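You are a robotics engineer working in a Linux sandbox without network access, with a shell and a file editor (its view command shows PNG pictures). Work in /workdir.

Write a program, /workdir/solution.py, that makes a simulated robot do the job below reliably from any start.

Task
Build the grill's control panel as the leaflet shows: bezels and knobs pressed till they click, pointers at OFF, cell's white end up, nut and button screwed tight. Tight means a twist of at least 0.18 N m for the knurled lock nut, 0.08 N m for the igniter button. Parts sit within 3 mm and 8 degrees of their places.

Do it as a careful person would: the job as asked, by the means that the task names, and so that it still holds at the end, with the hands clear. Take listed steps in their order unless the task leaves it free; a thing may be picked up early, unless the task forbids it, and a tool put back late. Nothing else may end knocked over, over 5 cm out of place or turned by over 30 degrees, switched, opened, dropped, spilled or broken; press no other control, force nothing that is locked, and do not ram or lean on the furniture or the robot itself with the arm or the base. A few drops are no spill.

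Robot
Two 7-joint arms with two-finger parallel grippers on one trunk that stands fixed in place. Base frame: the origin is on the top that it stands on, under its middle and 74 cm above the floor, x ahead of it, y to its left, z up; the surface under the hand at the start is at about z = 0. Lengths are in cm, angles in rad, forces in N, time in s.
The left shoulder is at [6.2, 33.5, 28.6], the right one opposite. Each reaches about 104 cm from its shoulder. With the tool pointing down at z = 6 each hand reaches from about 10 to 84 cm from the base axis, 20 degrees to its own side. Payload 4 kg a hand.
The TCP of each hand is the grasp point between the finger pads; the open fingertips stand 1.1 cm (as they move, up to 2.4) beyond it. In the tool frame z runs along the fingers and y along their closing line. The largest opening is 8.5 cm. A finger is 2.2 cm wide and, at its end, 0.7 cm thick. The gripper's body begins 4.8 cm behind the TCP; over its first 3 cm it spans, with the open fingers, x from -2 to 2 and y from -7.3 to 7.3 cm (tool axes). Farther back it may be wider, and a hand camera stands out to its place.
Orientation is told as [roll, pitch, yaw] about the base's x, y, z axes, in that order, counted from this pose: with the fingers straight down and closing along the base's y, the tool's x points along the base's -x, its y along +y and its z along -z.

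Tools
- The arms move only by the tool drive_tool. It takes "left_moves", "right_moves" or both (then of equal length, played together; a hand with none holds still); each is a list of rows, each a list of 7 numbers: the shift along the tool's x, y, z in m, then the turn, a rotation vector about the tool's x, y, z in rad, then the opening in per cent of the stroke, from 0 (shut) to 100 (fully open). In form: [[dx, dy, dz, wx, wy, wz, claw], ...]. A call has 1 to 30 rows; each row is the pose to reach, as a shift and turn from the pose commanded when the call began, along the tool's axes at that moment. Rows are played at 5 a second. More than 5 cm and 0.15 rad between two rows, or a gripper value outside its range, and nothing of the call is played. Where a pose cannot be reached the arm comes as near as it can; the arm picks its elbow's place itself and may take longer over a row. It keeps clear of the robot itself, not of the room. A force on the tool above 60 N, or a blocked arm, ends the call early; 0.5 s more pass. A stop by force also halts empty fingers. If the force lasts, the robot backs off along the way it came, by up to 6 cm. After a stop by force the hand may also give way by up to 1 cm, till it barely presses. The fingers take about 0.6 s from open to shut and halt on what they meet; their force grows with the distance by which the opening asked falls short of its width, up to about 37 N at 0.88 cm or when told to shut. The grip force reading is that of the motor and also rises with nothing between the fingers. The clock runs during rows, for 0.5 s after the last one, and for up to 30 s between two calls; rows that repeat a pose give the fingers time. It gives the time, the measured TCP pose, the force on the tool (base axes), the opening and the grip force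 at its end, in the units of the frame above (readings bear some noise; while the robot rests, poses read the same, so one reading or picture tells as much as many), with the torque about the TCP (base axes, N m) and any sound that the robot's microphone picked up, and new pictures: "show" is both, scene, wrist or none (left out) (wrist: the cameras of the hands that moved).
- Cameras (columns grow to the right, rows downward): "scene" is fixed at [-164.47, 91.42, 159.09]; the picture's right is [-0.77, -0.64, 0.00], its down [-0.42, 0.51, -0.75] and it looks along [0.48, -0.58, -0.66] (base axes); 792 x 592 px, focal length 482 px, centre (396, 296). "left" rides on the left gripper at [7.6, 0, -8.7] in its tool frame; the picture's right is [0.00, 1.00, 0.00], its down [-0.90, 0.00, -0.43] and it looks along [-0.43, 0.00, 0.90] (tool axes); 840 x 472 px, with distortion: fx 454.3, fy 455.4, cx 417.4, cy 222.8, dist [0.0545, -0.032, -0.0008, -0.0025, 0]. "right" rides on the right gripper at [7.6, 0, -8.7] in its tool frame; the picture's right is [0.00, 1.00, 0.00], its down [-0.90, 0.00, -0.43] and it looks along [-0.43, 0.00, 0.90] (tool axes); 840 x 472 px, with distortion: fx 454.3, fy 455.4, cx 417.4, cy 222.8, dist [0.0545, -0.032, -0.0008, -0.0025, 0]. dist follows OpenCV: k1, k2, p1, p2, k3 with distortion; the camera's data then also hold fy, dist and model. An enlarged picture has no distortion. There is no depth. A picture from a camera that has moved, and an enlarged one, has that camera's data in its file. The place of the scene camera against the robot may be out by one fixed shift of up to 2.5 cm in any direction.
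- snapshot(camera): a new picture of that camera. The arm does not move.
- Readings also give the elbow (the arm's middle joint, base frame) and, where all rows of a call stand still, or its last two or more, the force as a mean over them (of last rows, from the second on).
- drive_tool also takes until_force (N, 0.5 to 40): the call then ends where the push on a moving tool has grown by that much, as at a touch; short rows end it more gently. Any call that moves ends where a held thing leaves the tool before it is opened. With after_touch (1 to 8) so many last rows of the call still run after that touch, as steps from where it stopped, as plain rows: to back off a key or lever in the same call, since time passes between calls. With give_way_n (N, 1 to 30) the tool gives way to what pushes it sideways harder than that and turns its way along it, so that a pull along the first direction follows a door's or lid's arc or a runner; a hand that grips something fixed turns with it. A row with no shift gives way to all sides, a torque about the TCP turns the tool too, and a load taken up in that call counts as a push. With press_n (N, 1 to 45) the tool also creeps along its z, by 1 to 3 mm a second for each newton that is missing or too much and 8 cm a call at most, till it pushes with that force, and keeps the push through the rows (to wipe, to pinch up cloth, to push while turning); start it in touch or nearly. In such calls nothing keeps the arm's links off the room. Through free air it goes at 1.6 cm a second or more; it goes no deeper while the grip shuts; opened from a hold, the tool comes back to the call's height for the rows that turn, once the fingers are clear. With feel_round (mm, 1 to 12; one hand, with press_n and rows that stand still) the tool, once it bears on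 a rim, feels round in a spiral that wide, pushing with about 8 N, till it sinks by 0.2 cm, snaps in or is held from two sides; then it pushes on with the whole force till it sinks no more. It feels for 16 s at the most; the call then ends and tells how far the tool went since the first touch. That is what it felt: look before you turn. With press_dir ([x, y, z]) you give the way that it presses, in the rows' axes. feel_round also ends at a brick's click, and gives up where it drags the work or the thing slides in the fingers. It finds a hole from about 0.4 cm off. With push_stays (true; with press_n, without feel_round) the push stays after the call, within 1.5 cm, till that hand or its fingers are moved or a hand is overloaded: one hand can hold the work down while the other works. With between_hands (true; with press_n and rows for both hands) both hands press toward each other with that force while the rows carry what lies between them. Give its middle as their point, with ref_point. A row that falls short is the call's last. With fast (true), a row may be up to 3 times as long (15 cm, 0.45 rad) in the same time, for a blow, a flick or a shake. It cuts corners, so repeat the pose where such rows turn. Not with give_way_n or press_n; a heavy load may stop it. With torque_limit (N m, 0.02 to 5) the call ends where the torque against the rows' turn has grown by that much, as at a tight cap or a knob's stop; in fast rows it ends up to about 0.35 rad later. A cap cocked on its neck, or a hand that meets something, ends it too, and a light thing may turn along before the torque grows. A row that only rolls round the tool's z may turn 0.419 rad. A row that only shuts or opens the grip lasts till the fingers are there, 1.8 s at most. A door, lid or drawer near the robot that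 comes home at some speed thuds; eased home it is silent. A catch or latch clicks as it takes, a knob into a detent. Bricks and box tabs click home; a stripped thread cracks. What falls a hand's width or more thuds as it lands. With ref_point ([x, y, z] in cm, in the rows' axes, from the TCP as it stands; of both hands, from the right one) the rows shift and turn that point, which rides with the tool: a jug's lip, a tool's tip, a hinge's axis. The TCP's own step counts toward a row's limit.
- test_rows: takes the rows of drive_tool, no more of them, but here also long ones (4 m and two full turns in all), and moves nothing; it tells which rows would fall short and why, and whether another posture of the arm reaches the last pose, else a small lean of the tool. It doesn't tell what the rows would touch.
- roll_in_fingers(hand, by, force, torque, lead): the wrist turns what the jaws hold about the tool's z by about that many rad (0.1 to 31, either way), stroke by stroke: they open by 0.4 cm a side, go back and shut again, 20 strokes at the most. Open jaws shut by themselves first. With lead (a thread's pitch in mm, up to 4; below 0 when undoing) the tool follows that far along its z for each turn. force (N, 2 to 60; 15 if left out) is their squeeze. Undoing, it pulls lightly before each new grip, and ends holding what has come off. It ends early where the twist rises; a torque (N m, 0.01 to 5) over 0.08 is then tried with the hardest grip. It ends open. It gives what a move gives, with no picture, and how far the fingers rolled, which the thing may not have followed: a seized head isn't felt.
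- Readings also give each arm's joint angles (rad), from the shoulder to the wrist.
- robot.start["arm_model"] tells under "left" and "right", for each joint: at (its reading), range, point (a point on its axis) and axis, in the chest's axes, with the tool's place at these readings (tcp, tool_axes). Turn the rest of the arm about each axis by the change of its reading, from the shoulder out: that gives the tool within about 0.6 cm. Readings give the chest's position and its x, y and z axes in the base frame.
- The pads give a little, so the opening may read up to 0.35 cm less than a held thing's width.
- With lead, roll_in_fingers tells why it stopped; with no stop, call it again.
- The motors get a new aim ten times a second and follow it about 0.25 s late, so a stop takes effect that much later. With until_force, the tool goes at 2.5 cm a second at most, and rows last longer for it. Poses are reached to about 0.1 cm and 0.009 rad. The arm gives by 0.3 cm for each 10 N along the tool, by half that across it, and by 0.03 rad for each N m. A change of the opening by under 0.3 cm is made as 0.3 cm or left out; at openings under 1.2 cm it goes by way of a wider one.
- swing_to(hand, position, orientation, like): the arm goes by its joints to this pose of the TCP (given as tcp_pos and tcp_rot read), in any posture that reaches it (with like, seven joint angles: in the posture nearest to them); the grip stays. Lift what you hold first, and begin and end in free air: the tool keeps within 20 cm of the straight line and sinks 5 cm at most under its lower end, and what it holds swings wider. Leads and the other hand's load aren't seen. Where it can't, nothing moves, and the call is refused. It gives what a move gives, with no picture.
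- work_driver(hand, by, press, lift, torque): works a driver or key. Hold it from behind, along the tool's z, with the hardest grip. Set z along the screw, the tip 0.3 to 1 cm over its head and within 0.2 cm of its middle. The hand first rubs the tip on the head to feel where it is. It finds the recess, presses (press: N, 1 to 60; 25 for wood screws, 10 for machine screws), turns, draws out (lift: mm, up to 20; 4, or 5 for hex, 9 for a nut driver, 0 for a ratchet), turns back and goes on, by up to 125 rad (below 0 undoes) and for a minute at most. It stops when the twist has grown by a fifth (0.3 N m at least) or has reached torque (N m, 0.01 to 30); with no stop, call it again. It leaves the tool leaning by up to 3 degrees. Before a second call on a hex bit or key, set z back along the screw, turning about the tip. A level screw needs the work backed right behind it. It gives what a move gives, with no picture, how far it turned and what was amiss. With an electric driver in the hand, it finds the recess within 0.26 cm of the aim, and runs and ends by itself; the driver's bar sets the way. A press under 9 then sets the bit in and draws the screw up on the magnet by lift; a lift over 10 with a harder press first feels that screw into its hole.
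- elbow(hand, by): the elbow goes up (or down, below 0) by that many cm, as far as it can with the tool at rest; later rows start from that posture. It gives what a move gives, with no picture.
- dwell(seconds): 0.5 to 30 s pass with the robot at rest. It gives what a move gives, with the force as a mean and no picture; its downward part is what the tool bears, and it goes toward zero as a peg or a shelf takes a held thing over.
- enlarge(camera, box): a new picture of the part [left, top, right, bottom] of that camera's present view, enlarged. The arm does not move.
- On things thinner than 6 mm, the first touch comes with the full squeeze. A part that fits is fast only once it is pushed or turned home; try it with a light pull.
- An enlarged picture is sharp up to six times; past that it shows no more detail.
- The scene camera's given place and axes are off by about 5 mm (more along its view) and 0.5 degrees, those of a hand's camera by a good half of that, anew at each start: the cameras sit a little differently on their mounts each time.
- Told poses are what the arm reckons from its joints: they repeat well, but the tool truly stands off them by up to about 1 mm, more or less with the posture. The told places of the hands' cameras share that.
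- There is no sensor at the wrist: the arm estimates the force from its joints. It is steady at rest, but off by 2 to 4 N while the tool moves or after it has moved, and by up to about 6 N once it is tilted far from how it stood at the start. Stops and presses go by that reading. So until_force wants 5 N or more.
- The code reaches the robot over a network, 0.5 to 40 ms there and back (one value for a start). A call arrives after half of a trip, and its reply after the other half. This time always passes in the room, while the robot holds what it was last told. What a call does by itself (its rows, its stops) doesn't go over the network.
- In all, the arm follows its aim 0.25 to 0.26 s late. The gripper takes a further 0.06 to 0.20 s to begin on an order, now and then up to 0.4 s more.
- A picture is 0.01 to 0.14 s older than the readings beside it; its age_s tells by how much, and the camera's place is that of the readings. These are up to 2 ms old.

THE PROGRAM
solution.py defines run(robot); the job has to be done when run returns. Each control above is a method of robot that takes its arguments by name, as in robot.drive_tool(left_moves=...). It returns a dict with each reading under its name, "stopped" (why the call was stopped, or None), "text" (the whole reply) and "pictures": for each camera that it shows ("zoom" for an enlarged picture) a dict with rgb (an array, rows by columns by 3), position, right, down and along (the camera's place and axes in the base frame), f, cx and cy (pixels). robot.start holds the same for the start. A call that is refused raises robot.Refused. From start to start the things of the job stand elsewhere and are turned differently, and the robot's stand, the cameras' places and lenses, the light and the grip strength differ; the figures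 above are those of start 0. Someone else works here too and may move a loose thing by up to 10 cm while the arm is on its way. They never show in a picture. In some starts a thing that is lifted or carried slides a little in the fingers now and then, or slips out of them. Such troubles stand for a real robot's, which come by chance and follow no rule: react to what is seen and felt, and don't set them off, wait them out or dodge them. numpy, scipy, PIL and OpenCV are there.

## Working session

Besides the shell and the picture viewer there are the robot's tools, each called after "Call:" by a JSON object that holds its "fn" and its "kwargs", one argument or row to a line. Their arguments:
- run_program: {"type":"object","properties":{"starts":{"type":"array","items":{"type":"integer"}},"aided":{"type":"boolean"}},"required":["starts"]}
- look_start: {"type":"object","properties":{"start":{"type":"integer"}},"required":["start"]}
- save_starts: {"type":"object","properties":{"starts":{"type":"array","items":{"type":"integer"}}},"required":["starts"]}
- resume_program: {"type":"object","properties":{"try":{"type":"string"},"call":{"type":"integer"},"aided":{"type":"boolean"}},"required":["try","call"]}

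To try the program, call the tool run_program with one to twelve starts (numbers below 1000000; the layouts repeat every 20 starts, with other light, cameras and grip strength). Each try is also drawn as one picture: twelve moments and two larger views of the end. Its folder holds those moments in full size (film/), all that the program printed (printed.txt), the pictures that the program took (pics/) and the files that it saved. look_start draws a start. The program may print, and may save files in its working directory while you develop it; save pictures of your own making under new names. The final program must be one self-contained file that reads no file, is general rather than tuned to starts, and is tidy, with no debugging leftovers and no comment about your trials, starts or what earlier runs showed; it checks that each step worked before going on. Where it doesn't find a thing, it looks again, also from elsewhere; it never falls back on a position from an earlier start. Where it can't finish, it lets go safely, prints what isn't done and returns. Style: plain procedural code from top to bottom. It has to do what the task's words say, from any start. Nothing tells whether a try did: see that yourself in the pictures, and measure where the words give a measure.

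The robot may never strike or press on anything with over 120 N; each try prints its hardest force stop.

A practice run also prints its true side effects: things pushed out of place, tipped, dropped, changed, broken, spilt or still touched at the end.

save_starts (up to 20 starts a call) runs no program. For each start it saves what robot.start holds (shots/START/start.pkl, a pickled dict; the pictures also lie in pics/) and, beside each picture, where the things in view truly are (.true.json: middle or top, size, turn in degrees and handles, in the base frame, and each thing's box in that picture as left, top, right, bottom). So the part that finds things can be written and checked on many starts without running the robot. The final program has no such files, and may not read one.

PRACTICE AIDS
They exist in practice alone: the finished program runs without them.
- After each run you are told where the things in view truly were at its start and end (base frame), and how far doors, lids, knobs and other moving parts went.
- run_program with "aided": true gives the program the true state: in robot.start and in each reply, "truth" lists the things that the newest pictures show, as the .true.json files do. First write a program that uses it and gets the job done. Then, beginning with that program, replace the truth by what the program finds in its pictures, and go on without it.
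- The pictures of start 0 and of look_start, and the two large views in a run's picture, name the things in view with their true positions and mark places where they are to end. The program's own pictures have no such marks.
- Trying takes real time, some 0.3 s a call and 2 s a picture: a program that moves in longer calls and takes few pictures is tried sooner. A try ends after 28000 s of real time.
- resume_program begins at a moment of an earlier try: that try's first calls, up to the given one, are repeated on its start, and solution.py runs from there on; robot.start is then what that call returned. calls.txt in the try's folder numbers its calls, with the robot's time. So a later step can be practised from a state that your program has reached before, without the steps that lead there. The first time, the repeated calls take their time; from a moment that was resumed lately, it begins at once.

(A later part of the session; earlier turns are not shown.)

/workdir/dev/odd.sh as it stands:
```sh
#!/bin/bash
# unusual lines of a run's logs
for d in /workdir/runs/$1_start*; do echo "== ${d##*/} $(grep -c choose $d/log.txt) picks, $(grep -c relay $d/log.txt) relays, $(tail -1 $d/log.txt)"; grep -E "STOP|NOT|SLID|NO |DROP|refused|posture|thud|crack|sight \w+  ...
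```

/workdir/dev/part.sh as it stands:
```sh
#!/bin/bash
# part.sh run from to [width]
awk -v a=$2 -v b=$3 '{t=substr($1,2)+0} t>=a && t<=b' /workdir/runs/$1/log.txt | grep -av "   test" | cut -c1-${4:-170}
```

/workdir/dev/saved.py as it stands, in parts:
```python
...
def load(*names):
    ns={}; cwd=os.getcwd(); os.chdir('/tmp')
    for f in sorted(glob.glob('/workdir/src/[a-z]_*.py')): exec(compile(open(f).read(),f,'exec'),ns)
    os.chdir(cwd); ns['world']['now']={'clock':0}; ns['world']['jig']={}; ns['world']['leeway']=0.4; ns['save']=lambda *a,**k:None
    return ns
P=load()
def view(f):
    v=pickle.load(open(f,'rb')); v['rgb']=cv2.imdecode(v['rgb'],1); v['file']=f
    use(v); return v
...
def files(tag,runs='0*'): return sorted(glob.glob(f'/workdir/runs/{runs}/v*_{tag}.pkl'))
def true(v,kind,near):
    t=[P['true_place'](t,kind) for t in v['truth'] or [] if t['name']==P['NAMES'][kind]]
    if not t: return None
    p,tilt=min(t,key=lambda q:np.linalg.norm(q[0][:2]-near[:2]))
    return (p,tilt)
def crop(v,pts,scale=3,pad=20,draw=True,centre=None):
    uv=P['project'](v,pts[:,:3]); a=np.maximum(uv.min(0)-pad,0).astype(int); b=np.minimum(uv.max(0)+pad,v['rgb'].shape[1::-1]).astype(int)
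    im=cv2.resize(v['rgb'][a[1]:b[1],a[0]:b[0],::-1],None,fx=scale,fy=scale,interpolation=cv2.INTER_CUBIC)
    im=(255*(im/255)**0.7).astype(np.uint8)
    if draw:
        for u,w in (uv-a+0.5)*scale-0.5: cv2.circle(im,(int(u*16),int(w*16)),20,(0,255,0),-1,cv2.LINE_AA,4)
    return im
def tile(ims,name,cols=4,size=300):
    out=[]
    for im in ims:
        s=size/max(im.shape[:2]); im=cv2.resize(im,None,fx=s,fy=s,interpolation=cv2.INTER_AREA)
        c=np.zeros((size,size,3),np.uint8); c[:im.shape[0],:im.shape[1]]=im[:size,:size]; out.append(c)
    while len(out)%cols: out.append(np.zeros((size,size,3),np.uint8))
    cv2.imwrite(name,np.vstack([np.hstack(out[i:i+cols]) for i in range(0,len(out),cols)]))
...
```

Call:
{"fn": "run_program", "kwargs": {
  "starts": [86,87,88,89,90,94,97]
}}

```text
start 86: the program ran to its end; ended at 1896 s after 1045 calls; force stops 0; side effects: none; picture: runs/035_start86/film.png
truly, at the start (base frame, cm): control panel middle [45.7, -6.0, 1.7], turned -91.0 degrees; gas valve middle [43.5, 22.4, 3.2], turned 158.0 degrees; gas valve middle [26.4, 24.6, 3.2], turned 118.0 degrees; gas valve middle [66.9, 27.5, 3.2], turned -129.0 degrees; igniter module middle [58.6, 25.0, 3.7], turned -151.0 degrees; igniter cell middle [39.9, 36.2, 2.5], turned -19.0 degrees; knob bezel middle [18.8, -37.4, 0.7], turned -166.0 degrees; control knob middle [17.6, -54.8, 1.6], turned 17.0 degrees; knob bezel middle [30.0, -36.9, 0.7], turned 15.0 degrees; control knob middle [26.5, -48.8, 1.6], turned -117.0 degrees; knob bezel middle [38.9, -38.0, 0.7], turned 79.0 degrees; control knob middle [40.1, -47.5, 1.6], turned 99.0 degrees; knob bezel middle [60.2, -36.3, 0.7], turned -99.0 degrees; control knob middle [50.4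, -46.0, 1.6], turned 54.0 degrees; knurled lock nut middle [51.5, 22.6, 0.5], turned -107.0 degrees; igniter button middle [48.9, 31.0, 1.3], turned -168.0 degrees
truly, at the end (base frame, cm): control panel middle [30.0, -6.0, 6.5], turned -90.0 degrees; gas valve middle [31.2, 12.5, 5.2], turned -90.0 degrees; gas valve middle [31.2, 2.5, 5.2], turned -90.0 degrees; gas valve middle [31.2, -14.6, 5.2], turned -90.0 degrees; knob bezel middle [29.9, -24.5, 6.6], turned -92.0 degrees; control knob middle [30.0, -24.5, 8.4], turned -89.0 degrees; knob bezel middle [30.0, -14.5, 6.6], turned 76.0 degrees; control knob middle [30.0, -14.6, 8.4], turned -91.0 degrees; knob bezel middle [30.0, 2.5, 6.6], turned 153.0 degrees; knob bezel middle [30.0, 12.5, 6.6], turned -23.0 degrees; control knob middle [30.0, 12.5, 8.4], turned -90.0 degrees; knurled lock nut middle [27.1, -6.0, 6.8], turned -160.0 degrees; igniter button middle [27.1, -6.0, 8.9], turned 135.0 degrees; kebab skewer middle [30.1, 47.1, 9.1], turned -90.0 degrees; rub tin middle [7.5, -75.5, 0.8], turned -6.0 degrees; smoking chips carton middle [21.5, -76.0, 0.8], turned 5.0 degrees

start 87: the program ran to its end; ended at 728 s after 403 calls; force stops 0; side effects: none; picture: runs/035_start87/film.png
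truly, at the start (base frame, cm): control panel middle [45.3, -6.4, 1.7], turned -91.0 degrees; gas valve middle [43.4, 28.4, 3.2], turned -147.0 degrees; gas valve middle [68.8, 26.8, 3.2], turned -111.0 degrees; gas valve middle [18.4, 41.4, 3.2], turned 97.0 degrees; igniter module middle [63.1, 18.8, 3.7], turned 147.0 degrees; igniter cell middle [38.4, 29.4, 2.5], turned 57.0 degrees; knob bezel middle [34.2, -37.1, 0.7], turned -103.0 degrees; control knob middle [34.9, -47.4, 1.6], turned -121.0 degrees; knob bezel middle [42.6, -35.6, 0.7], turned 102.0 degrees; control knob middle [42.6, -44.5, 1.6], turned 22.0 degrees; knob bezel middle [59.5, -34.6, 0.7], turned 97.0 degrees; control knob middle [59.1, -42.7, 1.6], turned -156.0 degrees; knurled lock nut middle [47.3, 40.4, 0.5], turned -117.0 degrees; igniter button middle [63.2, 32.4, 1.3], turned -113.0 degrees; leaflet middle [63.1, -6.4, 13.3], turned -90.0 degrees; kebab skewer middle [30.1, 47.1, 9.1], turned -90.0 degrees
truly, at the end (base frame, cm): control panel middle [45.3, -6.4, 1.7], turned -91.0 degrees; gas valve middle [31.2, 12.5, 5.2], turned -90.0 degrees; gas valve middle [31.2, -14.6, 5.2], turned -90.0 degrees; gas valve middle [31.2, -24.5, 5.2], turned -90.0 degrees; gas valve middle [31.2, 2.5, 5.2], turned -90.0 degrees; igniter module middle [27.2, -6.1, 4.9], turned 90.0 degrees; igniter cell middle [38.4, 29.4, 2.5], turned 57.0 degrees; knob bezel middle [21.6, -43.1, 0.7], turned 58.0 degrees; control knob middle [23.7, -52.8, 1.6], turned 155.0 degrees; knob bezel middle [34.2, -37.1, 0.7], turned -103.0 degrees; control knob middle [34.9, -47.4, 1.6], turned -121.0 degrees; knob bezel middle [42.6, -35.6, 0.7], turned 102.0 degrees; control knob middle [42.6, -44.5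, 1.6], turned 22.0 degrees; knob bezel middle [59.5, -34.6, 0.7], turned 97.0 degrees; control knob middle [59.1, -42.7, 1.6], turned -156.0 degrees; knurled lock nut middle [47.3, 40.4, 0.5], turned -117.0 degrees
Stopped: no panel could be found and built in
Not done: panel, nut, cell, button, bezel, bezel, bezel, bezel, knob, knob, knob, knob

start 88: the program ran to its end; ended at 1342 s after 807 calls; force stops 0; side effects: none; picture: runs/035_start88/film.png
truly, at the start (base frame, cm): control panel middle [45.8, -1.2, 1.7], turned -90.0 degrees; gas valve middle [21.8, 34.2, 3.2], turned 12.0 degrees; gas valve middle [17.8, -0.4, 3.2], turned -1.0 degrees; gas valve middle [32.8, 38.3, 3.2], turned 111.0 degrees; gas valve middle [10.7, 11.5, 3.2], turned 58.0 degrees; igniter module middle [39.4, 30.7, 3.7], turned -7.0 degrees; igniter cell middle [55.4, 35.8, 2.5], turned 82.0 degrees; knob bezel middle [16.2, -35.2, 0.7], turned -102.0 degrees; knob bezel middle [28.0, -33.5, 0.7], turned -61.0 degrees; control knob middle [35.7, -47.7, 1.6], turned -147.0 degrees; knob bezel middle [42.6, -31.3, 0.7], turned -60.0 degrees; control knob middle [47.5, -40.2, 1.6], turned 165.0 degrees; knob bezel middle [57.1, -34.5, 0.7], turned 158.0 degrees; control knob middle [56.2, -43.0, 1.6], turned -112.0 degrees; knurled lock nut middle [64.2, 25.2, 0.5], turned 127.0 degrees; igniter button middle [45.6, 28.5, 1.3], turned -55.0 degrees
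truly, at the end (base frame, cm): control panel middle [30.0, -1.0, 6.5], turned -90.0 degrees; gas valve middle [31.2, 17.5, 5.2], turned -90.0 degrees; gas valve middle [31.2, 7.5, 5.2], turned -90.0 degrees; gas valve middle [31.2, -9.5, 5.2], turned -90.0 degrees; knob bezel middle [30.1, -19.5, 6.6], turned -44.0 degrees; control knob middle [30.0, -19.5, 8.4], turned -90.0 degrees; knob bezel middle [30.0, -9.5, 6.6], turned -1.0 degrees; control knob middle [30.0, -9.5, 8.4], turned -90.0 degrees; knurled lock nut middle [27.1, -1.0, 6.8], turned 70.0 degrees; igniter button middle [27.1, -1.0, 8.9], turned -130.0 degrees; kebab skewer middle [25.1, 61.1, 9.1], turned -90.0 degrees; kebab skewer middle [25.1, 56.4, 9.1], turned -90.0 degrees; kebab skewer middle [25.1, 52.1, 9.1], turned -90.0 degrees; kebab skewer middle [30.1, 60.9, 9.1], turned -90.0 degrees; kebab skewer middle [30.1, 56.6, 9.1], turned -90.0 degrees; kebab skewer middle [30.1, 52.1, 9.1], turned -90.0 degrees

start 89: the program ran to its end; ended at 1372 s after 708 calls; force stops 0; side effects: none; picture: runs/035_start89/film.png
truly, at the start (base frame, cm): control panel middle [45.8, -18.1, 1.7], turned -90.0 degrees; gas valve middle [31.6, 25.6, 3.2], turned -125.0 degrees; igniter module middle [8.6, -0.2, 3.7], turned 103.0 degrees; igniter cell middle [51.1, 23.2, 2.5], turned -2.0 degrees; knob bezel middle [22.4, -47.7, 0.7], turned 123.0 degrees; control knob middle [5.8, -45.0, 1.6], turned 94.0 degrees; knob bezel middle [32.2, -46.9, 0.7], turned -98.0 degrees; control knob middle [22.1, -55.5, 1.6], turned 88.0 degrees; knob bezel middle [40.9, -50.4, 0.7], turned -78.0 degrees; control knob middle [33.2, -60.3, 1.6], turned 156.0 degrees; knob bezel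 middle [50.2, -50.4, 0.7], turned 62.0 degrees; control knob middle [42.4, -59.6, 1.6], turned 162.0 degrees; knurled lock nut middle [57.9, 11.6, 0.5], turned 167.0 degrees; igniter button middle [64.3, 18.4, 1.3], turned 108.0 degrees; leaflet middle [64.0, -19.8, 13.3], turned -90.0 degrees
truly, at the end (base frame, cm): control panel middle [30.0, -16.0, 6.5], turned -90.0 degrees; gas valve middle [31.2, -24.5, 5.2], turned -91.0 degrees; gas valve middle [31.2, -34.6, 5.2], turned -90.0 degrees; igniter module middle [27.1, -16.0, 4.9], turned 89.0 degrees; knob bezel middle [22.4, -47.7, 0.7], turned 123.0 degrees; control knob middle [5.8, -45.0, 1.6], turned 94.0 degrees; knob bezel middle [32.2, -46.9, 0.7], turned -98.0 degrees; control knob middle [22.1, -55.5, 1.6], turned 88.0 degrees; knob bezel middle [40.9, -50.4, 0.7], turned -78.0 degrees; control knob middle [33.2, -60.3, 1.6], turned 156.0 degrees; knob bezel middle [50.2, -50.4, 0.7], turned 62.0 degrees; control knob middle [42.4, -59.6, 1.6], turned 162.0 degrees; knurled lock nut middle [27.1, -16.0, 6.8], turned 81.0 degrees; igniter button middle [64.3, 18.4, 1.3], turned 108.0 degrees; kebab skewer middle [25.1, 46.1, 9.1], turned -90.0 degrees; kebab skewer middle [30.1, 45.9, 9.1], turned -90.0 degrees
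Stopped: no cell could be found and built in
Not done: cell, button, bezel, bezel, bezel, bezel, knob, knob, knob, knob

start 90: the program ran to its end; ended at 1289 s after 767 calls; force stops 0; side effects: none; picture: runs/035_start90/film.png
truly, at the start (base frame, cm): control panel middle [44.6, 12.0, 1.7], turned -93.0 degrees; gas valve middle [35.5, 57.3, 3.2], turned 75.0 degrees; gas valve middle [17.7, 44.1, 3.2], turned 116.0 degrees; gas valve middle [7.0, 22.9, 3.2], turned 35.0 degrees; gas valve middle [23.5, 53.2, 3.2], turned 68.0 degrees; igniter module middle [43.4, 61.7, 3.7], turned 175.0 degrees; igniter cell middle [55.0, 52.0, 2.5], turned 140.0 degrees; control knob middle [11.4, -17.5, 1.6], turned 110.0 degrees; control knob middle [21.7, -30.2, 1.6], turned -94.0 degrees; knob bezel middle [42.6, -19.9, 0.7], turned -90.0 degrees; control knob middle [34.6, -34.4, 1.6], turned 149.0 degrees; knob bezel middle [60.0, -16.6, 0.7], turned -89.0 degrees; control knob middle [52.1, -34.2, 1.6], turned -60.0 degrees; knurled lock nut middle [45.0, 42.1, 0.5], turned 89.0 degrees; igniter button middle [59.9, 54.4, 1.3], turned -133.0 degrees; leaflet middle [64.5, 20.3, 13.3], turned -89.0 degrees
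truly, at the end (base frame, cm): control panel middle [30.0, 14.0, 6.5], turned -90.0 degrees; knob bezel middle [30.1, 22.5, 6.6], turned -45.0 degrees; control knob middle [30.0, 32.4, 8.4], turned -90.0 degrees; control knob middle [30.0, -4.6, 8.4], turned -89.0 degrees; knob bezel middle [30.0, 5.5, 6.6], turned -30.0 degrees; control knob middle [30.0, 22.5, 8.4], turned -90.0 degrees; knob bezel middle [30.0, -4.5, 6.6], turned -45.0 degrees; control knob middle [30.0, 5.5, 8.4], turned -89.0 degrees; knurled lock nut middle [27.1, 14.0, 6.8], turned 15.0 degrees; igniter button middle [27.1, 14.0, 8.9], turned 171.0 degrees; kebab skewer middle [25.1, 67.1, 9.1], turned -90.0 degrees; kebab skewer middle [25.1, 71.4, 9.1], turned -90.0 degrees; kebab skewer middle [30.1, 67.1, 9.1], turned -90.0 degrees; kebab skewer middle [25.1, 76.1, 9.1], turned -90.0 degrees; kebab skewer middle [30.1, 71.6, 9.1], turned -90.0 degrees; rub tin middle [7.5, -55.5, 0.8], turned -6.0 degrees

start 94: the program ran to its end; ended at 3115 s after 1652 calls; force stops 0; side effects: none; picture: runs/035_start94/film.png
truly, at the start (base frame, cm): control panel middle [35.9, -13.9, 1.7], turned -88.0 degrees; gas valve middle [13.6, 26.8, 3.2], turned -82.0 degrees; gas valve middle [49.1, 9.1, 3.2], turned 168.0 degrees; igniter module middle [45.7, 16.4, 3.7], turned -156.0 degrees; knob bezel middle [-2.8, -51.7, 0.7], turned -84.0 degrees; control knob middle [5.0, -63.8, 1.6], turned -52.0 degrees; knob bezel middle [23.2, -47.3, 0.7], turned -99.0 degrees; control knob middle [14.4, -47.9, 1.6], turned -116.0 degrees; knob bezel middle [32.2, -43.8, 0.7], turned -109.0 degrees; control knob middle [29.4, -55.6, 1.6], turned -6.0 degrees; knob bezel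 middle [41.9, -51.2, 0.7], turned -124.0 degrees; control knob middle [51.0, -54.0, 1.6], turned -32.0 degrees; leaflet middle [54.6, -19.6, 13.3], turned -90.0 degrees
truly, at the end (base frame, cm): control panel middle [20.0, -16.0, 6.5], turned -90.0 degrees; igniter module middle [17.1, -16.0, 4.9], turned 88.0 degrees; knob bezel middle [20.0, -24.5, 6.6], turned 5.0 degrees; control knob middle [20.0, 2.5, 8.4], turned -91.0 degrees; knob bezel middle [20.0, -34.5, 6.6], turned 108.0 degrees; control knob middle [20.0, -24.5, 8.4], turned -89.0 degrees; control knob middle [20.0, -34.5, 8.4], turned -90.0 degrees; knurled lock nut middle [17.1, -16.0, 6.8], turned 48.0 degrees; igniter button middle [17.1, -16.0, 8.9], turned 59.0 degrees; kebab skewer middle [15.1, 37.1, 9.1], turned -90.0 degrees; spit rod middle [33.0, 50.4, 2.4], turned 0.0 degrees

start 97: the program ran to its end; ended at 1530 s after 897 calls; force stops 0; side effects: none; picture: runs/035_start97/film.png
truly, at the start (base frame, cm): control panel middle [39.0, 2.8, 1.7], turned -92.0 degrees; gas valve middle [44.2, 53.2, 3.2], turned 117.0 degrees; gas valve middle [24.3, 44.6, 3.2], turned 62.0 degrees; gas valve middle [31.4, 36.4, 3.2], turned -71.0 degrees; igniter module middle [58.6, 33.0, 3.7], turned -33.0 degrees; control knob middle [1.7, -23.2, 1.6], turned -28.0 degrees; knob bezel middle [19.5, -26.7, 0.7], turned -69.0 degrees; control knob middle [15.1, -35.4, 1.6], turned -126.0 degrees; knob bezel middle [37.1, -28.9, 0.7], turned -110.0 degrees; control knob middle [31.9, -38.9, 1.6], turned -56.0 degrees; knob bezel middle [53.4, -23.8, 0.7], turned -77.0 degrees; control knob middle [46.0, -30.5, 1.6], turned 4.0 degrees; knurled lock nut middle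 [50.6, 35.2, 0.5], turned -137.0 degrees; igniter button middle [40.6, 32.9, 1.3], turned -93.0 degrees; leaflet middle [58.1, 4.0, 13.3], turned -91.0 degrees; kebab skewer middle [25.1, 57.1, 9.1], turned -90.0 degrees
truly, at the end (base frame, cm): control panel middle [25.0, 4.1, 6.5], turned -90.0 degrees; gas valve middle [26.2, -14.4, 5.2], turned -90.0 degrees; igniter module middle [22.1, 4.0, 4.9], turned 89.0 degrees; knob bezel middle [25.0, -4.4, 6.6], turned 143.0 degrees; control knob middle [25.0, -14.4, 8.4], turned -88.0 degrees; knob bezel middle [25.0, -14.4, 6.6], turned -99.0 degrees; knob bezel middle [25.0, 22.6, 6.6], turned -20.0 degrees; control knob middle [25.0, 12.5, 8.4], turned -90.0 degrees; knob bezel middle [25.0, 12.6, 6.6], turned -45.0 degrees; control knob middle [25.0, 22.5, 8.4], turned -90.0 degrees; knurled lock nut middle [22.1, 4.0, 6.8], turned 163.0 degrees; igniter button middle [22.1, 4.0, 8.9], turned -150.0 degrees; kebab skewer middle [20.1, 61.4, 9.1], turned -90.0 degrees; kebab skewer middle [20.1, 66.1, 9.1], turned -90.0 degrees; kebab skewer middle [20.1, 57.1, 9.1], turned -90.0 degrees; kebab skewer middle [25.1, 61.6, 9.1], turned -90.0 degrees
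```

```bash
cd /workdir; dev/odd.sh 035 130 40 | grep -avE "pressed|posture|STOP .*held thing"
```

```text
== 035_start86 25 picks, 4 relays, [1896] END 0 left
[310] heard: thud
[310]   DROPPED valve [44.03, 2.0, 19.05, 2.287, -0.003]
[664]   SLID
[1494] heard: thud
[1494]   DROPPED knob [41.65, -21.61, 15.75, 2.559, 0.0]
== 035_start87 10 picks, 4 relays, [728] END 12 left
[559]   NO PLAN [[42.5, -6.4, 0.0, -0.0]]
[614]   NO PLAN [[42.4, -6.3, 0.0, 6.3]]
[669]   NO PLAN [[42.4, -6.3, 0.0, 6.3]]
[722]   NO PLAN [[42.4, -6.3, 0.0, 6.3]]
== 035_start88 21 picks, 4 relays, [1342] END 0 left
== 035_start89 12 picks, 2 relays, [1372] END 10 left
[428]   SLID
[527] heard: thud
[527]   DROPPED nut [48.17, 2.74, 15.14, 0.553, -0.004]
[734] heard: thud
[734]   DROPPED cell [35.16, -4.0, 18.86, 0.859, 0.0]
[843]   NO PLAN [[53.1, -10.0, -2.7, -1.7]]
[1008]   NO PLAN [[53.1, -10.0, -2.7, -1.7]]
[1173]   NO PLAN [[53.1, -10.0, -2.7, -1.7]]
[1334]   NO PLAN [[53.1, -10.0, -2.8, -1.7]]
== 035_start90 19 picks, 2 relays, [1289] END 0 left
== 035_start94 42 picks, 18 relays, [3115] END 0 left
[325]   SLID
[441]   DROPPED module [45.59, 16.41, 14.12, 3.565, -0.002]
[1176]   sight bezel None [0.48, 0.32] False
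[1363]   NO GRIP [-0.032, 0.05, -0.059, 0.007, 0.003] 
[1472] heard: thud
[1472]   DROPPED bezel [35.96, 3.87, 11.55, 3.405, 0.002]
[2796]   DROPPED knob [35.98, -25.88, 11.96, 1.548, -0.002]
[2854]   DROPPED knob [36.25, -25.98, 7.57, 1.314, 0.0]
== 035_start97 24 picks, 5 relays, [1530] END 0 left
[1054] heard: thud
[1054]   DROPPED bezel [33.7, 1.39, 14.91, 2.949, 0.002]
[1164]   SLID
```

```bash
cd /workdir; dev/part.sh 035_start87 540 620 190; grep -a "   test" runs/035_start87/log.txt | tail -n 8 | cut -c1-200; echo; dev/part.sh 035_start89 715 850 170; grep -a "   test" runs/035_start89/log.txt | tail -n 5 | cut -c1-200; ls runs/035_start87/w0* runs/035_start89/w0* | xargs -n1 basename | tr '\n' ' '
```

```text
[542]   grip 2.79 50.9 [0.012, -0.02, 0.043, -0.008, -0.001] [0.3, 0.4, 0.7]
[547]   held [0.003, -0.019, 0.003] 0.0 -0.0 [0.767, 0.774]
[554]   lowered [0.046, -0.046, 1.337, 0.004, -0.001] [-0.1, -0.2, -0.8]
[556]   pressed {} [0.066, -0.036, -0.023, 0.002, -0.002] [-1.4, 3.8, 7.5] 
[559]   seated module 0.826 [0.047, -0.062, -0.0, -0.001] 
[559]   NO PLAN [[42.5, -6.4, 0.0, -0.0]]
[586] found panel 1.654 [42.387, -6.315, 0.0, 6.252] 
[614]   NO PLAN [[42.4, -6.3, 0.0, 6.3]]
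[226]    test right [19.877, 31.221, 13.027, 4.856, 0.0] row 7: joint 4, 6 at its end (1 is at the shoulder); short by 0.9 cm a
[236]    test right [19.877, 31.221, 13.027, 1.715, 0.0] row 7: joint 4, 6 at its end (1 is at the shoulder); short by 1.4 cm a

[718] choose cell (0, 0) left at [50.902, 23.182, 0.0, 0.0] yaw 1.047 pitch 0 w 1.4 cost 5.182  end [27.049, -16.046, 10.306, 0.783, 0.0]
[721]   sight cell [51.109, 23.193, 0.0, 0.0] [0.994, 0.849] 
[729]   grip 1.4 37.2 [0.081, -0.013, -0.016, 0.002, -0.004] [-0.2, 0.4, -0.7]
[734] heard: thud
[734]   STOP left stopped in row 14 (left hand): the held thing left the tool; the commanded pose is now the [35.16, -4.0, 18.86, 0.859, 0.0] [27.049, -16.046, 18.906, 0.
[734]   DROPPED cell [35.16, -4.0, 18.86, 0.859, 0.0]
[736]   truth []
[843]    fallen? cell [53.0, -9.296, 0.0] 0.665 [53.594, -6.024, 0.676] tilt 1.558 [18, 18, 18]
[843]    fallen? cell [53.318, -6.537, 0.0] 0.306 [53.181, -9.631, 0.712] tilt 1.589 [18, 18, 18]
[843]    fallen? cell [53.051, -8.836, 0.0] 0.666 [53.592, -6.024, 0.675] tilt 1.557 [18, 18, 18]
[843] found fallen cell 0.666 [53.309, -8.508, 0.71] []
[843]   NO PLAN [[53.1, -10.0, -2.7, -1.7]]
w00151.0.pkl w00212.2.pkl w00274.0.pkl w00314.8.pkl w00347.4.pkl w00381.3.pkl w00415.8.pkl w00436.7.pkl w00480.3.pkl w00522.5.pkl w00559.2.pkl w00613.5.pkl w00669.3.pkl w00722.3.pkl w00162.4.pkl w00221.5.pkl w00248.6.pkl w00292.6.pkl w00331.0.pkl w00371.8.pkl w00404.6.pkl w00438.2.pkl w00460.0.pkl w00497.9.pkl w00530.0.pkl w00710.7.pkl w00843.1.pkl w01007.9.pkl w01173.0.pkl w01334.3.pkl 
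```

```bash
cd /workdir; cat > /tmp/v6.py <<'EOF'
import sys; sys.path.insert(0,'/workdir/dev')
from saved import *
ims=[]
for f in files('close_cell','035_start89')[:3]:
    v=view(f)
    pts=np.array([[53+a,-9+b,c] for a in(-9,9) for b in (-9,9) for c in (0,3)])
    ims.append(crop(v,pts,2,10,False))
fs=files('again_panel','035_start87')
for f in (fs[7],fs[5],fs[15]):
    v=view(f); ims.append(np.ascontiguousarray(v['rgb'][...,::-1]))
tile(ims,'/tmp/a.png',3,440)
EOF
python3 /tmp/v6.py
```

```text
(no output)
```

View /tmp/a.png

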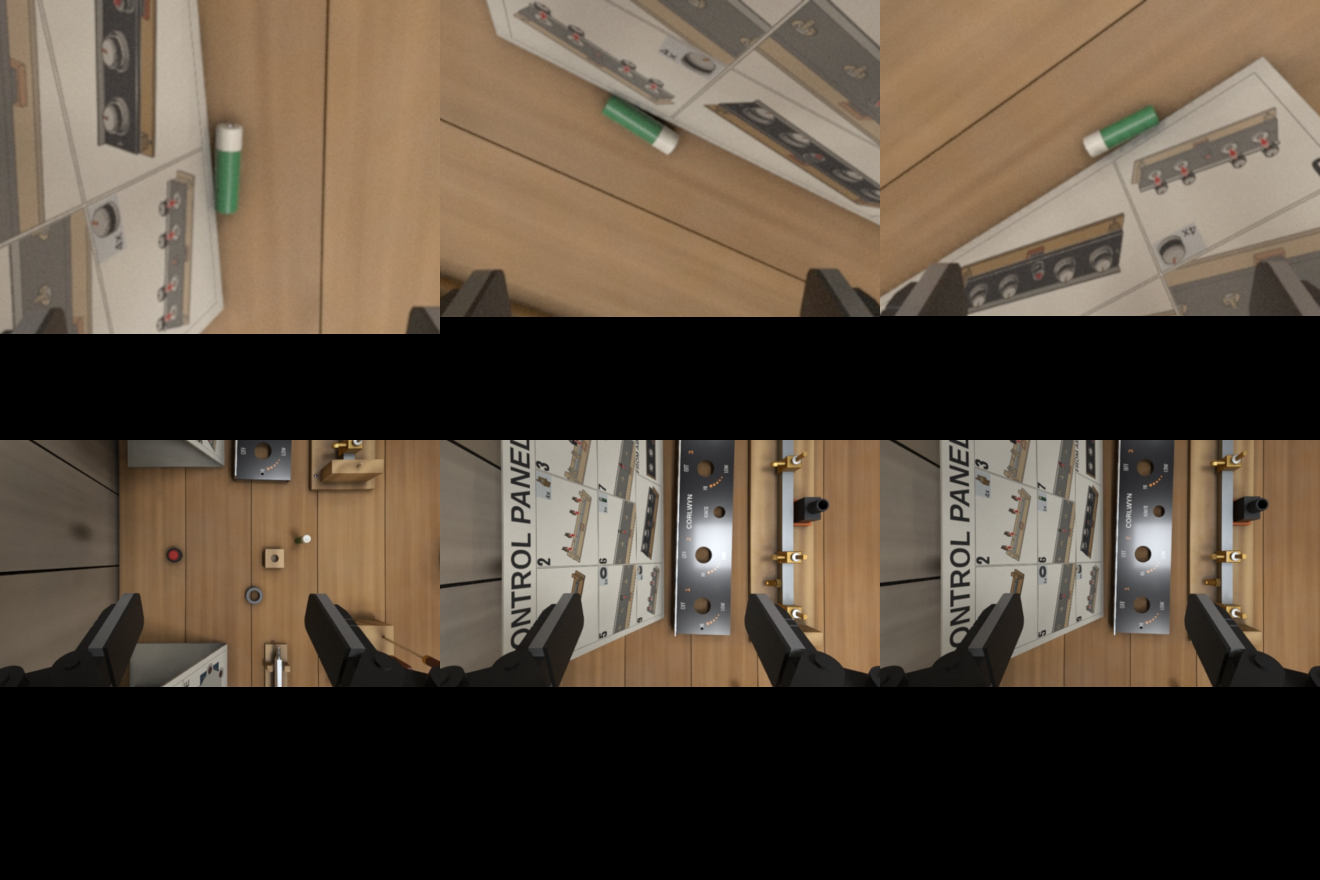

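```bash
cd /workdir; cat > /tmp/v7.py <<'EOF'
import sys; sys.path.insert(0,'/workdir/dev')
from saved import *
np.set_printoptions(linewidth=220,suppress=True)
def show(W,x0,x1,y0,y1):
    p=W['posts']; g=np.zeros((y1-y0,x1-x0))
    for x,y,t,r in p:
        if x0<=x<x1 and y0<=y<y1 and r==0: g[int(y)-y0,int(x)-x0]=t
    print('    ',np.arange(x0,x1))
    for k,row in enumerate(g): print('%4d'%(y0+k),row.round().astype(int))
W,kind,seat=pickle.load(open('runs/035_start87/w00559.2.pkl','rb')); P['world'].update(W)
show(W,48,78,-14,2)
t=P['loose']('panel')[0]; posts=P['obstacles'](t)
for yaw in P['QUARTERS']:
    pose=P['grasp_pose'](t['place'],P['PARTS']['panel']['grip'],t['place'][3]+yaw,0); b=P['hand_balls'](1.9)
    for ps in (pose,P['backed'](pose,9)):
        g=P['gaps'](b,ps,posts); k=g.argsort()[:3]; print(ps.round(2),g[k].round(2),b[k].round(1).tolist())
W,kind,seat=pickle.load(open('runs/035_start89/w00843.1.pkl','rb')); show(W,48,78,-14,-2)
EOF
python3 /tmp/v7.py; python3 - <<'EOF'
import json,glob
for s in (7,9,16,0,14):
    f=glob.glob(f'/workdir/shots/{s}/pics/*scene*.true.json')
    if f:
        d=json.load(open(f[0])); d=d if isinstance(d,list) else d.get('things',d)
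        print(s,[ {k:v for k,v in t.items() if k!='box'} for t in d if 'leaflet' in t['name'] or 'panel' in t['name']])
EOF
```

```text
     [48 49 50 51 52 53 54 55 56 57 58 59 60 61 62 63 64 65 66 67 68 69 70 71 72 73 74 75 76 77]
 -14 [ 0  0  0  0  0  0  3  6  6  6 10 10 11 12 13 14 16 17 19 20 22 23 25 26 27 27  0  0  0  0]
 -13 [ 0  0  0  0  0  0  3  5  6  8 10 10 10 12 13 14 16 17 19 20 22 23 25 26 27 27  0  0  0  0]
 -12 [ 0  0  0  0  0  0  4  6  6  8 10 10 10 12 13 14 16 17 19 20 22 23 25 26 27 27  0  0  0  0]
 -11 [ 0  0  0  0  0  0  4  5  6  8 10 10 10 12 13 14 16 17 19 20 22 23 25 26 27 27  0  0  0  0]
 -10 [ 0  0  0  0  0  0  3  5  5  6 10  9 10 12 13 14 16 17 19 20 22 23 25 26 27 27  0  0  0  0]
  -9 [ 0  0  0  0  0  0  4  5  6 12 12 11 10 12 13 14 16 17 19 20 22 23 25 26 27 27  0  0  0  0]
  -8 [ 0  0  0  0  0  0  4  5  6 12 12  9 10 12 13 14 16 17 19 20 22 23 25 26 27 27  0  0  0  0]
  -7 [ 0  0  0  0  0  0  4  6  6 12 12  9 10 12 13 14 16 17 19 20 22 23 25 26 27 27  0  0  0  0]
  -6 [ 0  0  0  0  0  0  5  6  6 10 12  9 10 12 13 14 16 17 19 20 22 23 25 26 27 27  0  0  0  0]
  -5 [ 0  0  0  0  0  0  4  6  6 10 10  9 10 12 13 14 16 17 19 20 22 23 25 26 27 27  0  0  0  0]
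  -4 [ 0  0  0  0  0  0  4  6  6 10 10  9 10 12 13 14 16 17 19 20 22 23 25 26 27 27  0  0  0  0]
  -3 [ 0  0  0  0  0  0  5  6  7 10 10 10 10 12 13 14 16 17 19 20 22 23 25 26 27 27  0  0  0  0]
  -2 [ 0  0  0  0  0  0  4  6  7 10 10 10 10 12 13 14 16 17 19 20 22 23 25 26 27 27  0  0  0  0]
  -1 [ 0  0  0  0  0  0  4  6  7 10 10 11 10 12 13 14 16 17 19 20 22 23 25 26 27 27  0  0  0  0]
   0 [ 0  0  0  0  0  1  3  6  7  8 11 10 12 13 14 16 17 19 20 22 23 25 26 27 27 27  0  0  0  0]
   1 [ 0  0  0  0  0  1  4  6  8  8  9 10 12 13 14 16 17 19 20 22 23 25 26 27 27 27  0  0  0  0]
7 [{'name': 'control panel', 'centre': [45.3, -6.4, 1.7], 'size': [48.0, 11.0, 3.3], 'yaw': -91.0, 'tilt': 0, 'foot_top_z': [0.0, 3.3]}]
9 [{'name': 'control panel', 'centre': [45.8, -18.1, 1.7], 'size': [48.0, 11.0, 3.3], 'yaw': -90.0, 'tilt': 0, 'foot_top_z': [0.0, 3.3]}]
16 [{'name': 'control panel', 'centre': [46.4, -5.8, 1.7], 'size': [48.0, 11.0, 3.3], 'yaw': -89.0, 'tilt': 0, 'foot_top_z': [0.0, 3.3]}, {'name': 'leaflet', 'centre': [64.4, -8.9, 13.3], 'size': [42.0, 19.3, 26.5], 'yaw': -88.0, 'tilt': 0, 'foot_top_z': [0.0, 26.5]}]
0 [{'name': 'control panel', 'centre': [44.8, 14.2, 1.7], 'size': [48.0, 11.0, 3.3], 'yaw': -91.0, 'tilt': 0, 'foot_top_z': [0.0, 3.3]}]
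14 [{'name': 'control panel', 'centre': [35.9, -13.9, 1.7], 'size': [48.0, 11.0, 3.3], 'yaw': -88.0, 'tilt': 0, 'foot_top_z': [0.0, 3.3]}, {'name': 'leaflet', 'centre': [54.6, -19.6, 13.3], 'size': [42.0, 19.3, 26.5], 'yaw': -90.0, 'tilt': 0, 'foot_top_z': [0.0, 26.5]}]Traceback (most recent call last):
  File "/tmp/v7.py", line 12, in <module>
    t=P['loose']('panel')[0]; posts=P['obstacles'](t)
      ~~~~~~~~~~~~~~~~~~~^^^
IndexError: list index out of range
```

```bash
cd /workdir && wc -l src/*.py && cat src/e_room.py
```

```text
   44 src/a_head.py
  185 src/b_motion.py
  175 src/c_parts.py
  337 src/d_vision.py
  144 src/e_room.py
  316 src/f_survey.py
  508 src/g_work.py
 1709 total


# ---------------------------------------------------------------- room for the hands

# The posts are drawn wide, so the hand may enter them by this much; the fingers, which feel their way, by more if need be.
LEEWAY = 0.4


def frame_of(thing):
    """A thing's own frame; a fallen one has a lie, which is that frame counted from its place."""
    return place_frame(thing['place']) @ thing.get('lie', np.eye(4))


def posts_of(thing):
    if 'lie' in thing:
        return np.insert(out_of(frame_of(thing), filling(SHAPES[thing['kind']])[::5]), 3, 0.3, axis=1) + [0, 0, 0.2, 0]
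    bulk = np.array(BULK[thing['kind']], float)
    return np.column_stack([spread(bulk, thing['place']), bulk[:, 3]])


def obstacles(without=None):
    return np.vstack([world['posts']] + [posts_of(thing) for thing in world['things'] if thing is not without])


def hand_balls(opening):
    """The hand, its camera and the wrist as balls (x, y, z, radius) in the tool's frame."""
    y, tip = opening / 2, fingertip(opening)
    half = [(x, y + 0.35, tip - back, 0.5) for x in (-0.7, 0.7) for back in (0.5, 1.7, 2.9)]
    half += [(0, y + 1.0, tip - 4.6, 1.4), (0, y + 1.9, tip - 5.4, 1.5), (0, 5.0, -8.0, 1.9)]
    half += [(x, y, -9.8, 1.6) for x, y in ((-3.2, 1.3), (-1.5, 3.2), (1.5, 3.2), (3.2, 1.3))]
    body = [(0, 0, -7, 2.2), (4.5, 0, -12, 3.0), (8.2, 0, -10, 3.2)] + [(0, 0, z, 5.0) for z in (-13, -18, -24, -WRIST)]
    return np.array(half + [(x, -y, z, radius) for x, y, z, radius in half] + body)


def gaps(balls, pose, posts):
    """How far each ball of a hand at this pose is from the nearest post that reaches up to it."""
    centres = balls[:, :3] @ tool_axes(pose).T + pose[:3]
    posts = posts[(np.abs(posts[:, :2] - centres[-1, :2] / 2 - pose[:2] / 2).max(1) < 27)
                  & (posts[:, 2] > (centres[:, 2] - balls[:, 3]).min() - 0.05)]
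    if not len(posts):
        return np.full(len(balls), 20.0)
    aside = cdist(centres[:, :2], posts[:, :2]) - posts[:, 3]
    above = np.maximum(centres[:, 2:] - posts[:, 2], 0)
    return np.where(above > 0, np.hypot(np.maximum(aside, 0), above), aside).min(1) - balls[:, 3]


def awkwardness(hand, poses, opening, posts):
    """A cost for working at these poses: for nearness to things and to the ends of the arm's reach."""
    balls, cost = hand_balls(opening), 0.0
    large = balls[:, 3] > 1
    for pose in poses:
        length = np.linalg.norm(wrist(hand, pose))
        to_stop = abs(wrap(twist(hand, pose)))
        heights = balls[large, :3] @ tool_axes(pose)[2] + pose[2] - balls[large, 3]
        if not 24.6 < length < 72.6 or to_stop < 0.25 or heights.min() < 0.7:
            return math.inf
        room = gaps(balls, pose, posts)
        if room[large].min() < -LEEWAY or room.min() < -world['leeway']:
            return math.inf
        cost += 3 * (ramp(room[~large], 1.5, -0.4) ** 2).sum() + 20 * ramp(room.min(), 0.1, -0.4)
        cost += 20 * ramp(room[large].min(), 3.5, -0.4) ** 3
        cost += 2.5 * ramp(to_stop, 1.1, 0.25) + ramp(length, 27, 24.6) + 4 * ramp(length, 57, 72)
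        cost += 3 * ramp(-SIDE[hand] * azimuth(hand, pose), 1.1, 1.7)
    return cost / len(poses)


def route(hand, start, goal, opening, load=None):
    """Poses from start to goal, crossing as low as the hand and its load pass clear of everything."""
    start, goal = np.array(start), wound(hand, goal)
    balls, posts = hand_balls(opening), obstacles(load and load['thing'])
    if load:
        radius = min(BULK[load['thing']['kind']][0][3], 3.0)
        balls = np.vstack([[*load['at'] - [0, 0, radius], radius], balls])
    balls[:, 2] += 1.5
    least = min(gaps(balls, start, posts).min(), gaps(balls, goal, posts).min(), 1.8) - 0.3
    for z in np.arange(max(start[2], goal[2]), 35, 2.0) if max(start[2], goal[2]) < 35 else [max(start[2], goal[2])]:
        poses = arc(hand, start, goal, z)
        if all(gaps(balls, pose, posts).min() > least for pose in in_steps(poses[0], poses[1:], 3.0)):
            break
    return poses + [goal]


def in_reach(robot, hand, poses, opening):
    try:
        text = robot.test_rows(**rows_to(hand, poses, opening))['text']
    except robot.Refused as why:
        log('test refused', why)  # dev
        return False
    if 'every row is in reach' not in text: log('   test', hand, np.array(poses[-1]), text.split('(', 1)[-1][:70])  # dev
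    return 'every row is in reach' in text


def rise(robot, hand):
    move(robot, hand, [raised(here(hand), max(0.0, 32 - here(hand)[2]))], world['opening'][hand])


def ready(robot, hand, goal=None):
    """Brings the hand high over the bench's middle, in the arm's plainest posture, twisted as the goal needs."""
    pose = np.array([43, 16 * SIDE[hand], 32, 0, 0], float)
    pose[3] = azimuth(hand, pose) + (math.pi if goal is None else np.clip(twist(hand, goal), 0.5, TAU - 0.5))
    rise(robot, hand)
    if not swing(robot, hand, pose):
        move(robot, hand, arc(hand, here(hand), pose, 32), world['opening'][hand])
        swing(robot, hand, pose)


def park(robot, hand):
    spot = wound(hand, [14, 62 * SIDE[hand], HIGH, -SIDE[hand] * TAU / 4, 0])
    rise(robot, hand)
    if here(hand)[0] > 48 or not swing(robot, hand, spot):
        ready(robot, hand)
        swing(robot, hand, spot)
    world['working'] = None


def use(robot, hand, goal=None):
    """Makes this empty hand the working one, with the other out of its way and its joints set for the goal."""
    if world['working'] == OTHER[hand]:
        park(robot, OTHER[hand])
    far_round = goal is not None and abs(twist(hand, goal) - twist(hand, here(hand))) > 1.3
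    if world['working'] != hand or far_round or abs(reading(hand, 'joint angles')[2]) > 0.45:
        ready(robot, hand, goal)
    world['working'] = hand


def straighten(robot, hand):
    """Lifts an elbow that has strayed to the side."""
    if abs(reading(hand, 'joint angles')[2]) > 0.45 and abs(here(hand)[4]) < 0.1:
        try:
            note(robot.elbow(hand=hand, by=12))
        except robot.Refused:
            pass


def travel(robot, hand, goal, opening, load=None):
    """Takes the hand over everything to the goal. False if it did not get there."""
    if not load:
        use(robot, hand, goal)
    way = route(hand, here(hand), goal, opening, load)
    if not (in_reach(robot, hand, way, opening) and move(robot, hand, way, opening)):
        return False
    straighten(robot, hand)
    if abs(reading(hand, 'joint angles')[2]) > 0.7: log('   posture', hand, here(hand), reading(hand, 'joint angles'))  # dev
    return np.linalg.norm(here(hand)[:3] - goal[:3]) < 1.0 and np.abs(wrap(here(hand)[3:] - goal[3:])).max() < 0.1
```

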